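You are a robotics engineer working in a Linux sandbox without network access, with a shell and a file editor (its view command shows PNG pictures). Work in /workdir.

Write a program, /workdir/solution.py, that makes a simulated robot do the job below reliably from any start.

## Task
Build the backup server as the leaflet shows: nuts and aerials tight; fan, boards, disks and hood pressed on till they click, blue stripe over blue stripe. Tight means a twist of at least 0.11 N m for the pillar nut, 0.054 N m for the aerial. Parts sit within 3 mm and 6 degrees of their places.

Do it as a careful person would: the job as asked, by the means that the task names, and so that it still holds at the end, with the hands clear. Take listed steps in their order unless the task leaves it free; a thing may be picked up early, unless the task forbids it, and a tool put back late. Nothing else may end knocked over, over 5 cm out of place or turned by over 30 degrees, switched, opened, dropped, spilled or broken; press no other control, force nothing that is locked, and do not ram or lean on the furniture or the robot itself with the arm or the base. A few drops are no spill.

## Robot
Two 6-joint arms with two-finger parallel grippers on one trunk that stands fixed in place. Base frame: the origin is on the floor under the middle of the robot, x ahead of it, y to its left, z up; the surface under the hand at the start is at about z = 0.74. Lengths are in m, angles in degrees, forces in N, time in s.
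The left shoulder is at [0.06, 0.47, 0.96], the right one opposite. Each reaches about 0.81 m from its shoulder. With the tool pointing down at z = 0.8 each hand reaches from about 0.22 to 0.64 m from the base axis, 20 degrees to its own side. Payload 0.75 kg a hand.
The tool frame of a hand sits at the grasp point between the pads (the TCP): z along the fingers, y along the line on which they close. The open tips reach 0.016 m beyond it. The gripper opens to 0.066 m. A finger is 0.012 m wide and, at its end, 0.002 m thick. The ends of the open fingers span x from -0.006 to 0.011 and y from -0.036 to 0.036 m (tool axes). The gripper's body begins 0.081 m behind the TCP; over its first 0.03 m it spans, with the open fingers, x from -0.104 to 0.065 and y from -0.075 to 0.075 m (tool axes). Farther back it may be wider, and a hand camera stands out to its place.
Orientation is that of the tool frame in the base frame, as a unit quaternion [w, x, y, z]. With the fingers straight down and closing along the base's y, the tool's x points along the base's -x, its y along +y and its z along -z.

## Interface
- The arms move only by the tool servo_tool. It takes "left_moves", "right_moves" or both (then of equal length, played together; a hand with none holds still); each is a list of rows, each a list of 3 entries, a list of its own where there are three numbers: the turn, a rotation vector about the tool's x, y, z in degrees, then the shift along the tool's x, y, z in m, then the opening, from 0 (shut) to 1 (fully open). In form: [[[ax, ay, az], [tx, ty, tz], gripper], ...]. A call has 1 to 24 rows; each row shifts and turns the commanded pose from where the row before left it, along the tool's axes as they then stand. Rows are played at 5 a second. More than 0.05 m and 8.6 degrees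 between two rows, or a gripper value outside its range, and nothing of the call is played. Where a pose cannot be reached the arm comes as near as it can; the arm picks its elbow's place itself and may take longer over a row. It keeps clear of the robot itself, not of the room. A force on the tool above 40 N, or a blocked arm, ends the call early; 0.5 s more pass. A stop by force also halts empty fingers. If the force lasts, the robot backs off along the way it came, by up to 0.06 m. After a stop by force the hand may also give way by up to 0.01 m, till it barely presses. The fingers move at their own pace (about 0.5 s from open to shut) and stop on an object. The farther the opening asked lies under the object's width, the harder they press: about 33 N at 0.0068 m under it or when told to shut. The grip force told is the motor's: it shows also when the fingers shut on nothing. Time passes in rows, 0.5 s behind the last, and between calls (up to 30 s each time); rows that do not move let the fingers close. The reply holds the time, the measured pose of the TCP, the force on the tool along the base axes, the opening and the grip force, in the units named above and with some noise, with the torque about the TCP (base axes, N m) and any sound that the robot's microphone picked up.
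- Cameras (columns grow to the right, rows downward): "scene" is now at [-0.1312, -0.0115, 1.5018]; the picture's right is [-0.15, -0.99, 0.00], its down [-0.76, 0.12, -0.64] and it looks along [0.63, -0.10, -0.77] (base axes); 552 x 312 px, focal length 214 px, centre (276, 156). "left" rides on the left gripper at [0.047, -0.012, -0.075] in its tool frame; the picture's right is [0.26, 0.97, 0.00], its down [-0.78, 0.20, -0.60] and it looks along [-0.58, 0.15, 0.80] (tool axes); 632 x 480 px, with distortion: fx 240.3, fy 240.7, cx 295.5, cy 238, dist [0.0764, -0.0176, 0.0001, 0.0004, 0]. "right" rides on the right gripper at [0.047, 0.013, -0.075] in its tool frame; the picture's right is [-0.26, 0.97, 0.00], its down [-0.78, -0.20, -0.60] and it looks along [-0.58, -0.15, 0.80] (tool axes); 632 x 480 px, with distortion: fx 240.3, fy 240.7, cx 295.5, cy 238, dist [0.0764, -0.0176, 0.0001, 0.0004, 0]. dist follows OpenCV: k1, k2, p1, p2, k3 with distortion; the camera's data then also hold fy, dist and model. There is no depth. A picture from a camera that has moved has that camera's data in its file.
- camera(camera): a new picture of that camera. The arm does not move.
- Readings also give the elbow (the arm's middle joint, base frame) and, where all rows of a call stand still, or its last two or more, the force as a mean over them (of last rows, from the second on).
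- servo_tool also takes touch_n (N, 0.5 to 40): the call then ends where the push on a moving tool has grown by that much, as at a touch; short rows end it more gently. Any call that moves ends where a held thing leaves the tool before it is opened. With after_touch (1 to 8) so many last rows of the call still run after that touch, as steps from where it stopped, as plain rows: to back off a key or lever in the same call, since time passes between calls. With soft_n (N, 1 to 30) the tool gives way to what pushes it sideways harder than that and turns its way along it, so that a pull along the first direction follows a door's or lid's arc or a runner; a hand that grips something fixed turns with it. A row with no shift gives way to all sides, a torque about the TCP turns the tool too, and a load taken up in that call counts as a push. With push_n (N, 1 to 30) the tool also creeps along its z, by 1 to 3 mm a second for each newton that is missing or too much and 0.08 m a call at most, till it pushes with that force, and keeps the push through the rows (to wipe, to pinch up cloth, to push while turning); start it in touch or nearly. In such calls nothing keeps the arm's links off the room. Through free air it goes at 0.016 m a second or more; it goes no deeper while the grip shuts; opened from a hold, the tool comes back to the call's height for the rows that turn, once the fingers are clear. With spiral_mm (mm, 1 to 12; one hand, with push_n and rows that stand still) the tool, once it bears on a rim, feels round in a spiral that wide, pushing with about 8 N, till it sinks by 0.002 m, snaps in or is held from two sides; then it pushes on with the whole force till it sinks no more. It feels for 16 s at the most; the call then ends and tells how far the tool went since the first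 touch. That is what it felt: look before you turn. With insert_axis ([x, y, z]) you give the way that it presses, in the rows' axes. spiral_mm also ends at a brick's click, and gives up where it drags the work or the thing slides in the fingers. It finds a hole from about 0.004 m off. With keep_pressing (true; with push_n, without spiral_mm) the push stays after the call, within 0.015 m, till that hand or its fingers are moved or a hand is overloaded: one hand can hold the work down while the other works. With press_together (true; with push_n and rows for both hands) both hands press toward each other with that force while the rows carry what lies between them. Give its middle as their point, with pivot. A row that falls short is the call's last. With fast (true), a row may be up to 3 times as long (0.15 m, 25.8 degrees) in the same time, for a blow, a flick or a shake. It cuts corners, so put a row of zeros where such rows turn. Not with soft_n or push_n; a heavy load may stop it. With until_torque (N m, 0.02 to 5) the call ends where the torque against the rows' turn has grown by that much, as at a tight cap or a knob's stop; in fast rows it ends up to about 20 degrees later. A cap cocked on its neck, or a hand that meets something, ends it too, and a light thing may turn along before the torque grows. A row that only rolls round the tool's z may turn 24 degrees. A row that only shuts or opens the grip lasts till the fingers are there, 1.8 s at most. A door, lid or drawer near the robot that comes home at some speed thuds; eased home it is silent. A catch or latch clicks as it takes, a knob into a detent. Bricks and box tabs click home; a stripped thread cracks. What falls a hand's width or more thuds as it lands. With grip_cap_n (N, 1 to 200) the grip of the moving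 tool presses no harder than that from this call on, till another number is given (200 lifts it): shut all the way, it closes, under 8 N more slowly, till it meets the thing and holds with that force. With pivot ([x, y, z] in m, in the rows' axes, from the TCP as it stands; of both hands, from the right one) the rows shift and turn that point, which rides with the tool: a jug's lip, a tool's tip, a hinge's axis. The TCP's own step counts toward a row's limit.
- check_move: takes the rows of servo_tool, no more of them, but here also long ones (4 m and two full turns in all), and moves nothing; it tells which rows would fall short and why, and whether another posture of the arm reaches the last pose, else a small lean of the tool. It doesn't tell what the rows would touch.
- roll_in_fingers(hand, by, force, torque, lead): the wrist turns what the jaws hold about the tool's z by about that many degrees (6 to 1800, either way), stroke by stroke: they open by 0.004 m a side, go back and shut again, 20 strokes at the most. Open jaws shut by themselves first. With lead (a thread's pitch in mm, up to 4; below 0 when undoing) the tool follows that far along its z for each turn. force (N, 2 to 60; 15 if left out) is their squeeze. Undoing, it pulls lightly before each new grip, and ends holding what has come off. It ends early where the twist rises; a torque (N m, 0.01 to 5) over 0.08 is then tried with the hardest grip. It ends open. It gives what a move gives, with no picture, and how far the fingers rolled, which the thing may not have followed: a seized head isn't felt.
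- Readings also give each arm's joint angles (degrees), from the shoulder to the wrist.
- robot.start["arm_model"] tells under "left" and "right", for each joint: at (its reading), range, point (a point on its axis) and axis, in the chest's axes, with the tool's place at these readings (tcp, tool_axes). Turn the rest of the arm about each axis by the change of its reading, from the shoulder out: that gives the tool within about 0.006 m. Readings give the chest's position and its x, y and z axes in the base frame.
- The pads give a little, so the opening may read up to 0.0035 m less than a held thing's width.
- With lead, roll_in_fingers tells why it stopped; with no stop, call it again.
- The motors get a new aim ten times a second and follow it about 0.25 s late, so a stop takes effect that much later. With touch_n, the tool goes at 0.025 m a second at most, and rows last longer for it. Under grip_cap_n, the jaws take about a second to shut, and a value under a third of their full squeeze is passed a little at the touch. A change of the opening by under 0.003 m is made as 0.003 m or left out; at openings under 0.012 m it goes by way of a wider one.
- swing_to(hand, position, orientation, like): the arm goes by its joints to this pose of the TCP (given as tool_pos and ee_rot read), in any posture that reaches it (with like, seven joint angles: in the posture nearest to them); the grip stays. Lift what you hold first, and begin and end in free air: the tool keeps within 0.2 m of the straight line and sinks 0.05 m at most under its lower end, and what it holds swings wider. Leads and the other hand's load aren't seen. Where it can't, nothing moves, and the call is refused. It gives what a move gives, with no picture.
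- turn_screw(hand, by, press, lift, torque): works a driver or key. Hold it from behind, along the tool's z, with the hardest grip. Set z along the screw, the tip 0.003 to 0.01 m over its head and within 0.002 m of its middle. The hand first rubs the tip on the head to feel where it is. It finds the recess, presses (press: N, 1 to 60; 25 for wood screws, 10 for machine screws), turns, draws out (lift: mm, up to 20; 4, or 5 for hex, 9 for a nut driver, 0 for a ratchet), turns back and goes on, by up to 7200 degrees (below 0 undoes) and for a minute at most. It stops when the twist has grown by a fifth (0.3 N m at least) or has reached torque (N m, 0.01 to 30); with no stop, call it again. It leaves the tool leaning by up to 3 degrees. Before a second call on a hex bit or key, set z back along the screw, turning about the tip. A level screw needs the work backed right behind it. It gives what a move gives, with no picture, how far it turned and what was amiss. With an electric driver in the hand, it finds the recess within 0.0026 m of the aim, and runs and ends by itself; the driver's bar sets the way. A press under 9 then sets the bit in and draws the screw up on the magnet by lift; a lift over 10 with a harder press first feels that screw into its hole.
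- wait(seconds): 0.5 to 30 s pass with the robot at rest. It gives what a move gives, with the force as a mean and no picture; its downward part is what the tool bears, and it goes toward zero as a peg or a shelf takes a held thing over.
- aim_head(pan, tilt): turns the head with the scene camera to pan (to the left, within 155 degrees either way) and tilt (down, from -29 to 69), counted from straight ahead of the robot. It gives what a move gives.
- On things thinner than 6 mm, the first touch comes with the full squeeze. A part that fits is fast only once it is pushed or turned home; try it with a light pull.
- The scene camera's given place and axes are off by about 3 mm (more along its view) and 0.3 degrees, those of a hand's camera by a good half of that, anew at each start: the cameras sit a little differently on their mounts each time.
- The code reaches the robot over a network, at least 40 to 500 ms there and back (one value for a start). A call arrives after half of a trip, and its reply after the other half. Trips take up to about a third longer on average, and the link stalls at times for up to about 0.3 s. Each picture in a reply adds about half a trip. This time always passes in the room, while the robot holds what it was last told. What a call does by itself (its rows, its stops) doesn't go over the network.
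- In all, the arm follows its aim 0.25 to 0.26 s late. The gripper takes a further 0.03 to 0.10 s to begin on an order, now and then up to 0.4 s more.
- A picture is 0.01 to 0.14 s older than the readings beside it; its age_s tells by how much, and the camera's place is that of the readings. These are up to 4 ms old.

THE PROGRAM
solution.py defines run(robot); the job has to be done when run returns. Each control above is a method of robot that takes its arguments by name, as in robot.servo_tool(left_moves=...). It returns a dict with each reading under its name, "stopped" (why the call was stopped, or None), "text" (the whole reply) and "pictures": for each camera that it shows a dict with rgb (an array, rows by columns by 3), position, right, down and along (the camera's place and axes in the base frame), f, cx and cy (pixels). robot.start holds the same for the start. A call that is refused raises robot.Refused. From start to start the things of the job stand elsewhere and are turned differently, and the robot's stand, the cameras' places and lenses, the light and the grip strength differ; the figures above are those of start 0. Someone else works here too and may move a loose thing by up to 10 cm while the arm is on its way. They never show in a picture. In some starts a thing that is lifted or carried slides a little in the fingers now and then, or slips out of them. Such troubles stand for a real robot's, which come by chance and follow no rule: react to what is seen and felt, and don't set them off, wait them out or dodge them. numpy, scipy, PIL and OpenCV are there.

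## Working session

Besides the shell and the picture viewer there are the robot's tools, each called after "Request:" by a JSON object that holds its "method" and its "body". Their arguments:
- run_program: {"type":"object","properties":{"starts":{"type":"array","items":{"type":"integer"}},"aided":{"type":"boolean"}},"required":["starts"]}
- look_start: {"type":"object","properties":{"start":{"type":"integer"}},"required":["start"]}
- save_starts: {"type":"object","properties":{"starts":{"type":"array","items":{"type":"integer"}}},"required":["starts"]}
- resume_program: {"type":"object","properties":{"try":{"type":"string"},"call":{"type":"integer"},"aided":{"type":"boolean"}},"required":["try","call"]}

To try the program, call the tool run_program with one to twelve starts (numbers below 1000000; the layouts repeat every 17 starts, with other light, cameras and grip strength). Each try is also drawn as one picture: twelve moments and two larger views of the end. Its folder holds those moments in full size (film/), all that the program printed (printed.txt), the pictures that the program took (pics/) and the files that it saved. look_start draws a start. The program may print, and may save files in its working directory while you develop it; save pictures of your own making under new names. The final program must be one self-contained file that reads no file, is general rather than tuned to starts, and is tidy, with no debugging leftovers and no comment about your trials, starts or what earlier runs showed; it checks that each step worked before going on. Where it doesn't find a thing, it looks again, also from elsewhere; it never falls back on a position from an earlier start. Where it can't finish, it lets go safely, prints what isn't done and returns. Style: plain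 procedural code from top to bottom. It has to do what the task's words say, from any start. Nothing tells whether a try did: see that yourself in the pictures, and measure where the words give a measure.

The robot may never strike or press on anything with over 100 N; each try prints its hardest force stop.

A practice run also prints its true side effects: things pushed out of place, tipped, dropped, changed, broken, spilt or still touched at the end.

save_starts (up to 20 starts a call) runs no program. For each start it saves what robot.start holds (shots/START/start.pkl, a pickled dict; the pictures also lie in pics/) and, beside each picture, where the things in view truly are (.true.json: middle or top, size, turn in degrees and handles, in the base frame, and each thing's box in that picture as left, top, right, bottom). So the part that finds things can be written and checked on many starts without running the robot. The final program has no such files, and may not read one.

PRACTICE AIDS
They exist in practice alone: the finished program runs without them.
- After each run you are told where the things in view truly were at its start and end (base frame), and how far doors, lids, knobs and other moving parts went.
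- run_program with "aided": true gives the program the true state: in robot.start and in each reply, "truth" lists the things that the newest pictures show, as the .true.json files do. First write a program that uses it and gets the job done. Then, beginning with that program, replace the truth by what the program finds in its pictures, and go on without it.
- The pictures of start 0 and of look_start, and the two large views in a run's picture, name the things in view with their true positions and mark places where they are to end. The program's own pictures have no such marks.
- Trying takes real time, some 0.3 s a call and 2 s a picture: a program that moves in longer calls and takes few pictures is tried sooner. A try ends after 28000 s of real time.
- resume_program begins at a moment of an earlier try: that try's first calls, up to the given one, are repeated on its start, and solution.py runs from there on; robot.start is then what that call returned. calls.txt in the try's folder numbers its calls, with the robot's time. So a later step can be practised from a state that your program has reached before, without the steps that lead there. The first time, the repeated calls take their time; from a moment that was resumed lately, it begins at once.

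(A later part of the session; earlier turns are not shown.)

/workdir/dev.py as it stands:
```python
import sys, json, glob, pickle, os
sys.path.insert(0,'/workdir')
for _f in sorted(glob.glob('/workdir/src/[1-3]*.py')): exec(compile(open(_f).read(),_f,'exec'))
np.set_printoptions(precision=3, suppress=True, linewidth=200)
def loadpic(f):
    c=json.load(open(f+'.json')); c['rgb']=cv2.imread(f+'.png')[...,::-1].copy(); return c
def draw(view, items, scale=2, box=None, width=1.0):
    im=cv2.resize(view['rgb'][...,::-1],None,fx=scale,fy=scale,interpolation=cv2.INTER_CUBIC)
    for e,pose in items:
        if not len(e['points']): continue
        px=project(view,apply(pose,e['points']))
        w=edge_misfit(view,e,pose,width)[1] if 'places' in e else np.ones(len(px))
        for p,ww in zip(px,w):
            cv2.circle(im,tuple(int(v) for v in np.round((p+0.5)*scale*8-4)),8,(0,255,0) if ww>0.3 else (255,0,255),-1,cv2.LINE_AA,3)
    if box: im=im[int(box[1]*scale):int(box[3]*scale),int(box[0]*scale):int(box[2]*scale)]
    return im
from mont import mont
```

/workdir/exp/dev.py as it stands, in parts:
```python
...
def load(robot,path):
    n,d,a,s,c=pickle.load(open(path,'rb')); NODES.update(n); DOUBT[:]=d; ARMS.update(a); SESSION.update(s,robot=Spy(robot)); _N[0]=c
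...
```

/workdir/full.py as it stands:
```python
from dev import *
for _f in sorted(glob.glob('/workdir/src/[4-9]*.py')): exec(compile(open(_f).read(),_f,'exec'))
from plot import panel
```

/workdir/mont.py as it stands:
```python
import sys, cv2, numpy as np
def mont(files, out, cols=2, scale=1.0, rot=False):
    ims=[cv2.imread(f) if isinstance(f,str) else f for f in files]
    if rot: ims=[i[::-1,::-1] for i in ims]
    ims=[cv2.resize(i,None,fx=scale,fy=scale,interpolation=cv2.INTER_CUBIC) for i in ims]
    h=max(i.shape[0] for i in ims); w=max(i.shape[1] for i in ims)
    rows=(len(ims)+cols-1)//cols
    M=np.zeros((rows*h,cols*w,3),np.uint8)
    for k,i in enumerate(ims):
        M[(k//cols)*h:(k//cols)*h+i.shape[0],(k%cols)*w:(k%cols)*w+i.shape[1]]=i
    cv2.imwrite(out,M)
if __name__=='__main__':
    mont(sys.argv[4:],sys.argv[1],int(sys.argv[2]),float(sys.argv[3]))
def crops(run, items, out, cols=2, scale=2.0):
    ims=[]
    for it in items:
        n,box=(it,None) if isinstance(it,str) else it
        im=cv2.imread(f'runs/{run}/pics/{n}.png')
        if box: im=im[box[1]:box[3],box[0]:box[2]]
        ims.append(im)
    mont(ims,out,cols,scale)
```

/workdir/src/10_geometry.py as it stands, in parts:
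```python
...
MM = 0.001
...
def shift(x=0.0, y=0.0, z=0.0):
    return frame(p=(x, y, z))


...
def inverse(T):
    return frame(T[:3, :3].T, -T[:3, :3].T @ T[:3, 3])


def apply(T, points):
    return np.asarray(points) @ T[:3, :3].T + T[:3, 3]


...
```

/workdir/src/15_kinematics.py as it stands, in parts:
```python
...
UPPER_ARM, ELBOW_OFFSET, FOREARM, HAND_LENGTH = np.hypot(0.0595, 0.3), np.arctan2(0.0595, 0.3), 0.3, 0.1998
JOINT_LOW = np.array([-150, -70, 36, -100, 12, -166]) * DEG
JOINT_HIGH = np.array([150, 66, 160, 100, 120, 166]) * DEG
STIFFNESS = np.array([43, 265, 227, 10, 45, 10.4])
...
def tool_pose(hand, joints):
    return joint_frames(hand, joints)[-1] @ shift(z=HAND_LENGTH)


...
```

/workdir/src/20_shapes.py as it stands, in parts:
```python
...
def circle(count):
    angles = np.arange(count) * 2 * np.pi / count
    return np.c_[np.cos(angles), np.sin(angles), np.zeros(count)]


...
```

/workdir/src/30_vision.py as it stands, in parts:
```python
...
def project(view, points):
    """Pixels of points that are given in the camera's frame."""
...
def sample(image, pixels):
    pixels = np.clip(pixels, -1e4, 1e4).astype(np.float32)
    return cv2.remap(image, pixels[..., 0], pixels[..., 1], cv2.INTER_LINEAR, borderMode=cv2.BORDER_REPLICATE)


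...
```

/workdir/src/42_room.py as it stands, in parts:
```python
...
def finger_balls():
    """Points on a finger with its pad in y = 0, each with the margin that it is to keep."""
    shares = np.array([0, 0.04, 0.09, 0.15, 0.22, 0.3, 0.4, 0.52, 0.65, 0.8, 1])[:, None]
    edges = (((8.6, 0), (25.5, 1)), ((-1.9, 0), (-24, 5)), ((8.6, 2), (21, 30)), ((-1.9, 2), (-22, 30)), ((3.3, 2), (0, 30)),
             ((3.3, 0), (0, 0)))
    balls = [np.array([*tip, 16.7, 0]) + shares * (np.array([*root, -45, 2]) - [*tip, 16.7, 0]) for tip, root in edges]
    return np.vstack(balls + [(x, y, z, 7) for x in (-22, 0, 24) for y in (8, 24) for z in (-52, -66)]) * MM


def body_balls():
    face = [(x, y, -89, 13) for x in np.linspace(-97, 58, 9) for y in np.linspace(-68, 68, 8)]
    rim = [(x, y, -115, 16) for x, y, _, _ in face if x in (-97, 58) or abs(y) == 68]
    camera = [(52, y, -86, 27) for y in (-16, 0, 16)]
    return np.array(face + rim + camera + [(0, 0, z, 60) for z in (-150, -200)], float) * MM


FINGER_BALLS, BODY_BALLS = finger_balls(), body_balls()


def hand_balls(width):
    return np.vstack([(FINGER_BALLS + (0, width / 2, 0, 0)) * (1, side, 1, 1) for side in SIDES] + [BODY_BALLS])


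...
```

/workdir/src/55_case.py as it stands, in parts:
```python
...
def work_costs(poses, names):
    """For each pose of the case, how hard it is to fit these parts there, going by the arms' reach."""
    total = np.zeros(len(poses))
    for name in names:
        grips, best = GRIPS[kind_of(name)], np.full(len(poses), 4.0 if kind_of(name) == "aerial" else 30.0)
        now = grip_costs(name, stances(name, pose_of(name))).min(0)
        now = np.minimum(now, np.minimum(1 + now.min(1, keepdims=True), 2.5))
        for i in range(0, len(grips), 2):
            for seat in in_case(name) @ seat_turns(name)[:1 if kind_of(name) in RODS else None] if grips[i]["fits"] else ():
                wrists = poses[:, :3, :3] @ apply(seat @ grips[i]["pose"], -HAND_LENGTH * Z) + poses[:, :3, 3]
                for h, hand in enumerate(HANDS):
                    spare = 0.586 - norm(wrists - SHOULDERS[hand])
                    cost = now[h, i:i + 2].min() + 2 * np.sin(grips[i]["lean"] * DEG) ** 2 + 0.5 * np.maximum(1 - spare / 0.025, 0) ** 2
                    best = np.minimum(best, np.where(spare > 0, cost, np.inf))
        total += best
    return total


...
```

Request:
{"method": "run_program", "body": {"starts": [8]}}

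```text
start 8: the program ran to its end; ended at 67 s after 28 calls; force stops 0; side effects: none; picture: runs/019_start8/film.png
truly, at the start (base frame, m): server case middle [0.551, 0.131, 0.757], turned -82.0 degrees; processor middle [0.315, 0.025, 0.764], turned -83.0 degrees; heat sink middle [0.363, 0.244, 0.753], turned -78.0 degrees; pillar nut middle [0.379, -0.088, 0.747], turned -18.0 degrees; cooling fan middle [0.374, 0.163, 0.746], turned -83.0 degrees; memory module middle [0.438, 0.399, 0.769], turned -87.0 degrees; memory module middle [0.44, 0.355, 0.769], turned -87.0 degrees; wireless card middle [0.376, 0.373, 0.77], turned -87.0 degrees; hard disk middle [0.555, 0.405, 0.789], turned -87.0 degrees; hard disk middle [0.557, 0.361, 0.789], turned -87.0 degrees; server hood middle [0.54, -0.095, 0.792], turned 0.0 degrees; aerial middle [0.332, -0.11, 0.796], turned -83.0 degrees; aerial middle [0.338, -0.155, 0.796], turned -83.0 degrees; peg holder middle [0.326, -0.061, 0.751], turned -83.0 degrees; webcam middle [0.425, 0.525, 0.749], turned -6.0 degrees; slotted holder middle [0.489, 0.379, 0.754], turned -87.0 degrees
truly, at the end (base frame, m): server case middle [0.551, 0.131, 0.757], turned -82.0 degrees; processor middle [0.315, 0.025, 0.764], turned -83.0 degrees; heat sink middle [0.363, 0.244, 0.753], turned -78.0 degrees; pillar nut middle [0.281, 0.115, 0.747], turned -173.0 degrees; pillar nut middle [0.379, -0.088, 0.747], turned -18.0 degrees; cooling fan middle [0.374, 0.163, 0.746], turned -83.0 degrees; memory module middle [0.438, 0.399, 0.769], turned -87.0 degrees; memory module middle [0.44, 0.355, 0.769], turned -87.0 degrees; wireless card middle [0.376, 0.373, 0.77], turned -87.0 degrees; hard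 disk middle [0.555, 0.405, 0.789], turned -87.0 degrees; hard disk middle [0.557, 0.361, 0.789], turned -87.0 degrees; server hood middle [0.54, -0.095, 0.792], turned 0.0 degrees; aerial middle [0.332, -0.11, 0.796], turned -83.0 degrees; aerial middle [0.338, -0.155, 0.796], turned -83.0 degrees; peg holder middle [0.326, -0.061, 0.751], turned -83.0 degrees; slotted holder middle [0.489, 0.379, 0.754], turned -87.0 degrees
truly, parts that move: brown pizza box left front ear turns from 90 (shut) to 0 (open) degrees: -0 at the start, -0 to -0 on the way, -0 at the end
[-28.   3. 115. -90.  59. 129.]
[50. 22. 77.  7. 73. 48.]
[-33.   9. 115. -95.  55. 136.]
[ 32.  17. 118. 100.  64. -48.]
```

```bash
cd /workdir && python3 - <<'EOF'
from full import *
d=pickle.load(open('shots/0/start.pkl','rb')); print(d['arm_model']['right']['range'])
L=pickle.load(open('runs/019_start8/body.pkl','rb')); ims=[]
for v,q in L:
    T=inverse(v['told'])@tool_pose('right',q); im=cv2.resize(np.clip(255*(v['rgb'][...,::-1]/255.)**0.55,0,255).astype(np.uint8),None,fx=1.5,fy=1.5,interpolation=cv2.INTER_CUBIC)
    P=lambda p:tuple((project(v,apply(T,np.array(p)*MM))*1.5).astype(int))
    c=[(-104,-75),(65,-75),(65,75),(-104,75)]
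    for i in range(4): cv2.line(im,P((*c[i],-81)),P((*c[i-1],-81)),(0,255,0),1)
    cv2.line(im,P((0,0,16)),P((0,0,-200)),(0,255,255),1); cv2.line(im,P((0,0,-81)),P((65,0,-81)),(0,0,255),1)
    x,y=P((0,0,-80)); ims.append(cv2.getRectSubPix(im,(440,440),(float(x),float(y))))
mont(ims,'v/a.png',4,1)
EOF
```

```text
[[-175.0, 175.0], [-104.0, 70.0], [0.0, 0.0], [2.0, 178.0], [-175.0, 175.0], [-105.0, 126.0], [-175.0, 175.0]]
```

View /workdir/v/a.png

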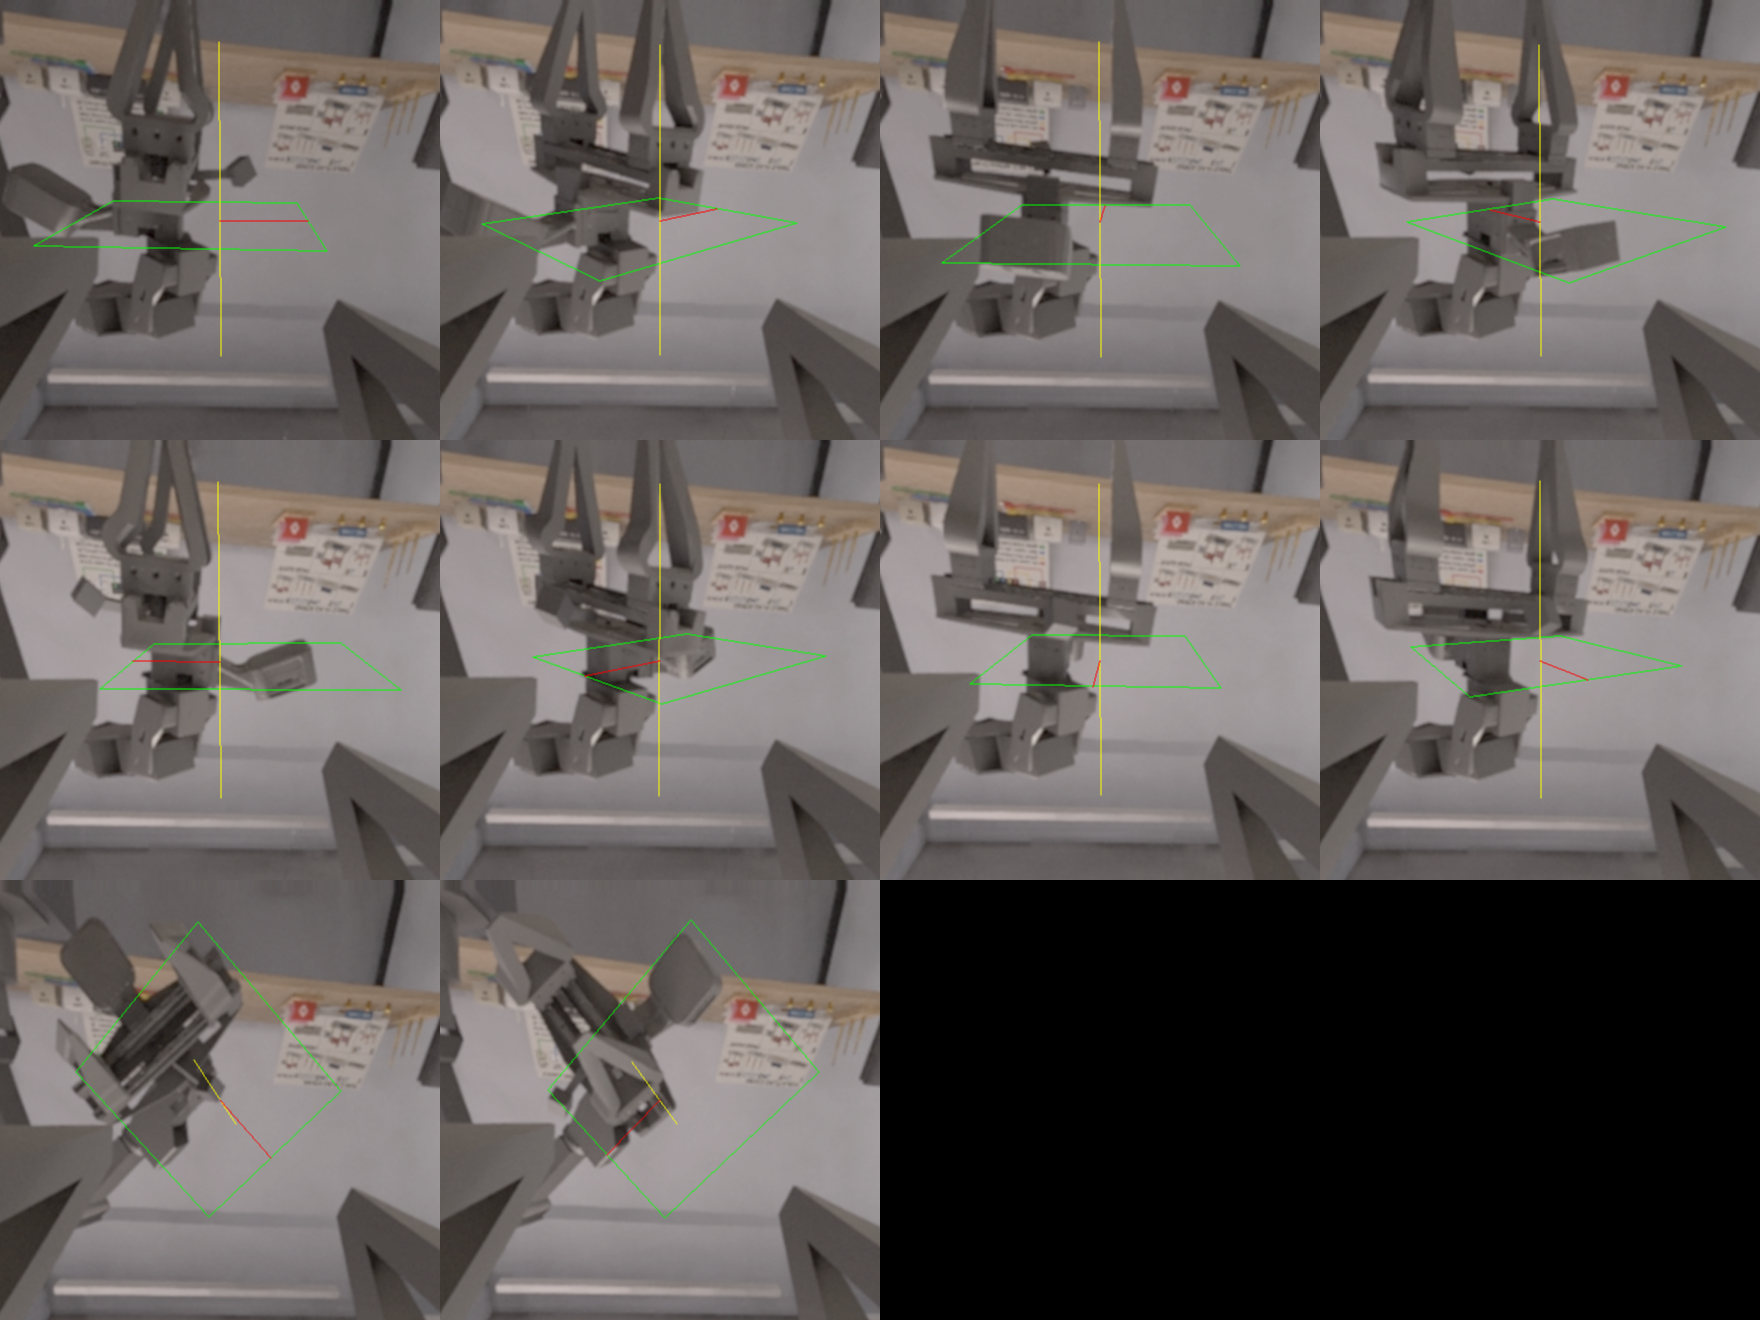

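```bash
cd /workdir && python3 - <<'EOF'
p='/workdir/src/42_room.py'; s=open(p).read()
a=s.index('def body_balls'); b=s.index('FINGER_BALLS, BODY')
s=s[:a]+'''def body_balls():
    """The rail of the fingers, the camera before it, the block behind it, and the wrist."""
    rail = [(x, y, -94, 15) for x in (-16, 0, 16) for y in np.linspace(-64, 64, 9)]
    camera = [(x, y, -84, 15) for x in (36, 54) for y in (-13, 13)]
    block = [(x, y, z, 16) for x in (-91, -73, -55) for y in (-15, 0, 15) for z in (-95, -114)]
    return np.array(rail + camera + block + [(0, 0, -130, 40), (0, 0, -165, 48), (0, 0, -200, 55)], float) * MM


'''+s[b:]
s=s.replace("for z in (-52, -66)]) * MM","for z in (-50, -62, -74)]) * MM")
open(p,'w').write(s)
EOF
python3 - <<'EOF'
from full import *
from scipy.optimize import minimize
L=pickle.load(open('runs/019_start8/body.pkl','rb')); ims=[]
B=hand_balls(0.066); F=B[(B[:,2]>-0.04)]
G=[cv2.GaussianBlur(v['image'].mean(-1),(0,0),2) for v,q in L]
R=np.vstack([F[:,:3],BODY_BALLS[:,:3]])
def pose(v,q,t): return inverse(v['told'])@shift(*t[:3])@tool_pose('right',q)
def cost(t): return sum(sample(g,project(v,apply(pose(v,q,t),R))[None]).mean() for g,(v,q) in list(zip(G,L))[:8])
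best=min(((cost(np.array([x,y,z])),x,y,z) for x in np.arange(-.06,.061,.005) for y in (-.01,0,.01) for z in np.arange(-.03,.031,.005))); t=np.array(best[1:]); print(t)
for v,q in L:
    T=pose(v,q,t); im=cv2.resize(np.clip(255*(v['rgb'][...,::-1]/255.)**0.55,0,255).astype(np.uint8),None,fx=1.5,fy=1.5,interpolation=cv2.INTER_CUBIC)
    c=apply(T,B[:,:3]); px=project(v,c)*1.5; m=np.zeros(im.shape[:2],np.uint8)
    for p,r,d in zip(px,B[:,3],c[:,2]): cv2.circle(m,tuple(p.astype(int)),max(1,int(r/d*240*1.5)),1,-1)
    cv2.drawContours(im,cv2.findContours(m,cv2.RETR_EXTERNAL,cv2.CHAIN_APPROX_NONE)[0],-1,(0,255,0),1)
    x,y=project(v,apply(T,(0,0,-.08)))*1.5; ims.append(cv2.getRectSubPix(im,(400,400),(float(x),float(y))))
mont([ims[i] for i in (0,2,4,6,3,5,8,9)],'v/a.png',4,1)
EOF
```

```text
[-0.035 -0.01  -0.03 ]
```

View /workdir/v/a.png

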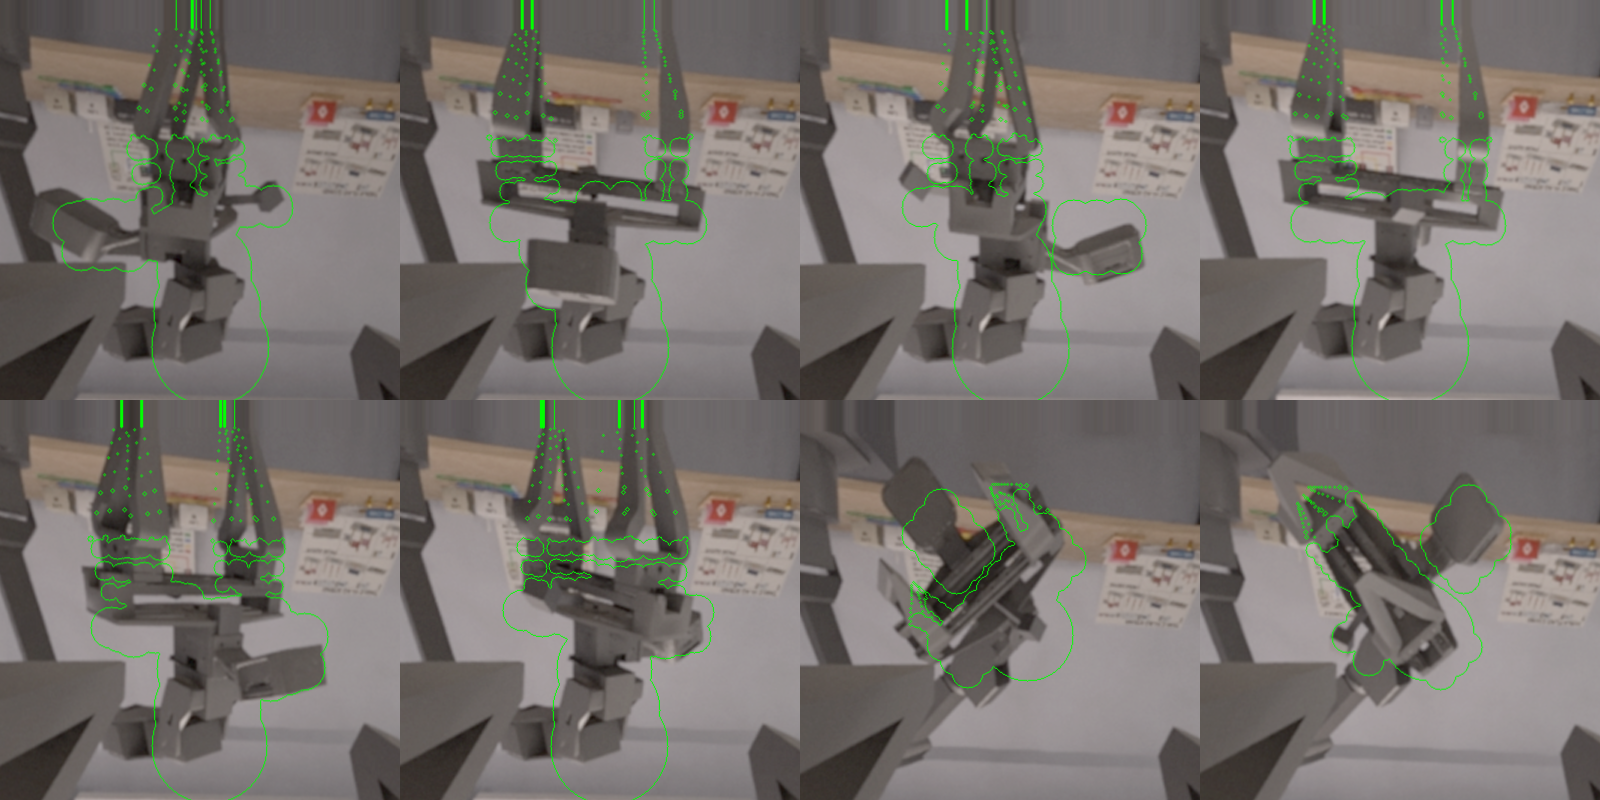

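```bash
cd /workdir && python3 - <<'EOF'
p='/workdir/src/42_room.py'; s=open(p).read()
s=s.replace("rail = [(x, y, -94, 15) for x in (-16, 0, 16)","rail = [(x, y, -88, 16) for x in (-14, 0, 14)").replace("for x in (-91, -73, -55)","for x in (-93, -74, -55)").replace("for z in (-50, -62, -74)]","for z in (-51, -65)]")
open(p,'w').write(s)
p='/workdir/src/15_kinematics.py'; s=open(p).read()
s=s.replace("[-150, -70, 36, -100, 12, -166]","[-150, -70, 33, -125, 12, -168]").replace("[150, 66, 160, 100, 120, 166]","[150, 64, 160, 125, 120, 168]")
open(p,'w').write(s)
p='/workdir/src/55_case.py'; s=open(p).read()
s=s.replace("spare = 0.586","spare = 0.588")
open(p,'w').write(s)
EOF
export OMP_NUM_THREADS=1 OPENBLAS_NUM_THREADS=1; (python3 t_plan.py 23 0 1 2 3 4 5 7 8 > /tmp/a.txt 2>&1 &  python3 t_plan.py 9 10 11 12 13 14 15 16 > /tmp/b.txt 2>&1; wait; cat /tmp/a.txt /tmp/b.txt); python3 -c "
from mont import mont
mont([f'/tmp/plan{s}.png' for s in (0,1,2,3,4,5,23,7,8,9,10,11,12,13,14,15,16)],'v/a.png',4,0.9)"
```

```text
23 CASE->0.34,0.04,-81 clear heat sink:l0 clear nut 2:r-67 clear fan:l-8 proc:l0, heat:l0, nut :r-82,r-44,l0, nut :l0, fan:l0, wire:l0, memo:l0, memo:l0, disk:l0, disk:l8, hood:r0, aeri:r0,l0, aeri:r0, hops 19 t 31
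0 CASE->0.35,0.02,174 clear heat sink:l0 clear nut 1:l-52 clear fan:l0 proc:r-8, heat:l0, nut :l0, !!!! no grip leads the nut 2 to its seat hops 6 t 19
1 CASE->0.39,0.06,-112 clear heat sink:l-8 clear fan:l0 proc:l-16, heat:l0, nut :r-52,l0, !!!! no grip leads the nut 2 to its seat hops 6 t 23
2 CASE->0.46,0.09,30 clear heat sink:l0 clear nut 2:l-97 clear fan:l0 proc:l-8, heat:l0, nut :l-38,l0, nut :l-44,l0, fan:l0, wire:l-8, memo:l0, memo:l0, disk:l0, disk:l0, hood:r-32, aeri:r0,l0, aeri:r0,l0, hops 20 t 26
3 CASE->0.36,0.10,83 clear heat sink:l0 clear nut 1:l-67 clear fan:r0 proc:l-8, heat:l0, nut :l0, !!!! no grip leads the nut 2 to its seat hops 6 t 21
4 CASE->0.47,0.14,92 proc:l0, heat:l0, nut :r-38,l0, nut :r-52,l0, fan:l0, wire:l16, memo:l0, memo:l0, disk:l0, disk:l0, !!!! no grip leads the hood to its seat hops 12 t 21
5 CASE->0.36,0.01,175 clear fan:l8 proc:r-8, heat:l-8, nut :r-44,l0, nut :r-67,r0, fan:l0, wire:l0, memo:l8, memo:l0, disk:l0, disk:l0, hood:r0, aeri:r0, aeri:r0, hops 16 t 17
7 CASE->0.38,0.07,0 clear heat sink:l0 proc:l-8, heat:l0, nut :r-67,r0, nut :r-82,l-44,l0, fan:l0, wire:l0, memo:l0, memo:l0, disk:l0, disk:l8, hood:r-24, aeri:l-48,l0, aeri:r0,l-20,l0, hops 20 t 25
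8 CASE->0.44,0.11,38 clear fan:l0 proc:l0, heat:l0, !!!! no grip leads the nut 1 to its seat hops 3 t 16
9 CASE->0.40,0.05,-114 clear heat sink:l0 clear nut 1:l-38 proc:l-8, heat:l0, nut :l0, nut :l-112,l-44,l0, fan:l0, wire:l0, memo:l0, memo:l0, disk:l0, disk:l8, hood:r16, aeri:r0,l0, aeri:r0, hops 18 t 29
10 CASE->0.36,0.00,10 clear fan:l16 proc:r0, heat:l0, !!!! no grip leads the nut 1 to its seat hops 3 t 15
11 CASE->0.34,0.04,168 clear heat sink:l0 clear fan:l0 proc:r-8, heat:l0, nut :l-82,l-44,l0, nut :l-67,l0, fan:l0, wire:l0, memo:l0, memo:l0, disk:l0, disk:l0, hood:r8, aeri:r0, aeri:r0, hops 18 t 30
12 CASE->0.45,0.14,-129 clear fan:l0 proc:l0, heat:l0, nut :l-112,l-44,l0, nut :l-52,l0, fan:l0, wire:l0, memo:l0, memo:l0, disk:l0, disk:l0, !!!! no grip leads the hood to its seat hops 14 t 26
13 CASE->0.45,0.10,31 clear heat sink:l0 clear nut 1:l-38 !!!! no grip leads the nut 2 to its seat hops 2 t 18
14 CASE->0.38,-0.00,174 !!!! no grip leads the nut 2 to its seat hops 0 t 10
15 CASE->0.39,0.06,6 clear heat sink:l0 clear nut 2:l-38 proc:r16, heat:l0, nut :r-52,r0, nut :l0, fan:l0, wire:l0, memo:l0, memo:l0, disk:l0, disk:l0, hood:r-24, aeri:r0,l0, aeri:r0,l0, hops 18 t 22
16 CASE->0.43,0.06,-96 clear heat sink:l0 proc:l0, heat:l0, nut :l-112,l-44,l0, !!!! no grip leads the nut 2 to its seat hops 6 t 19
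```

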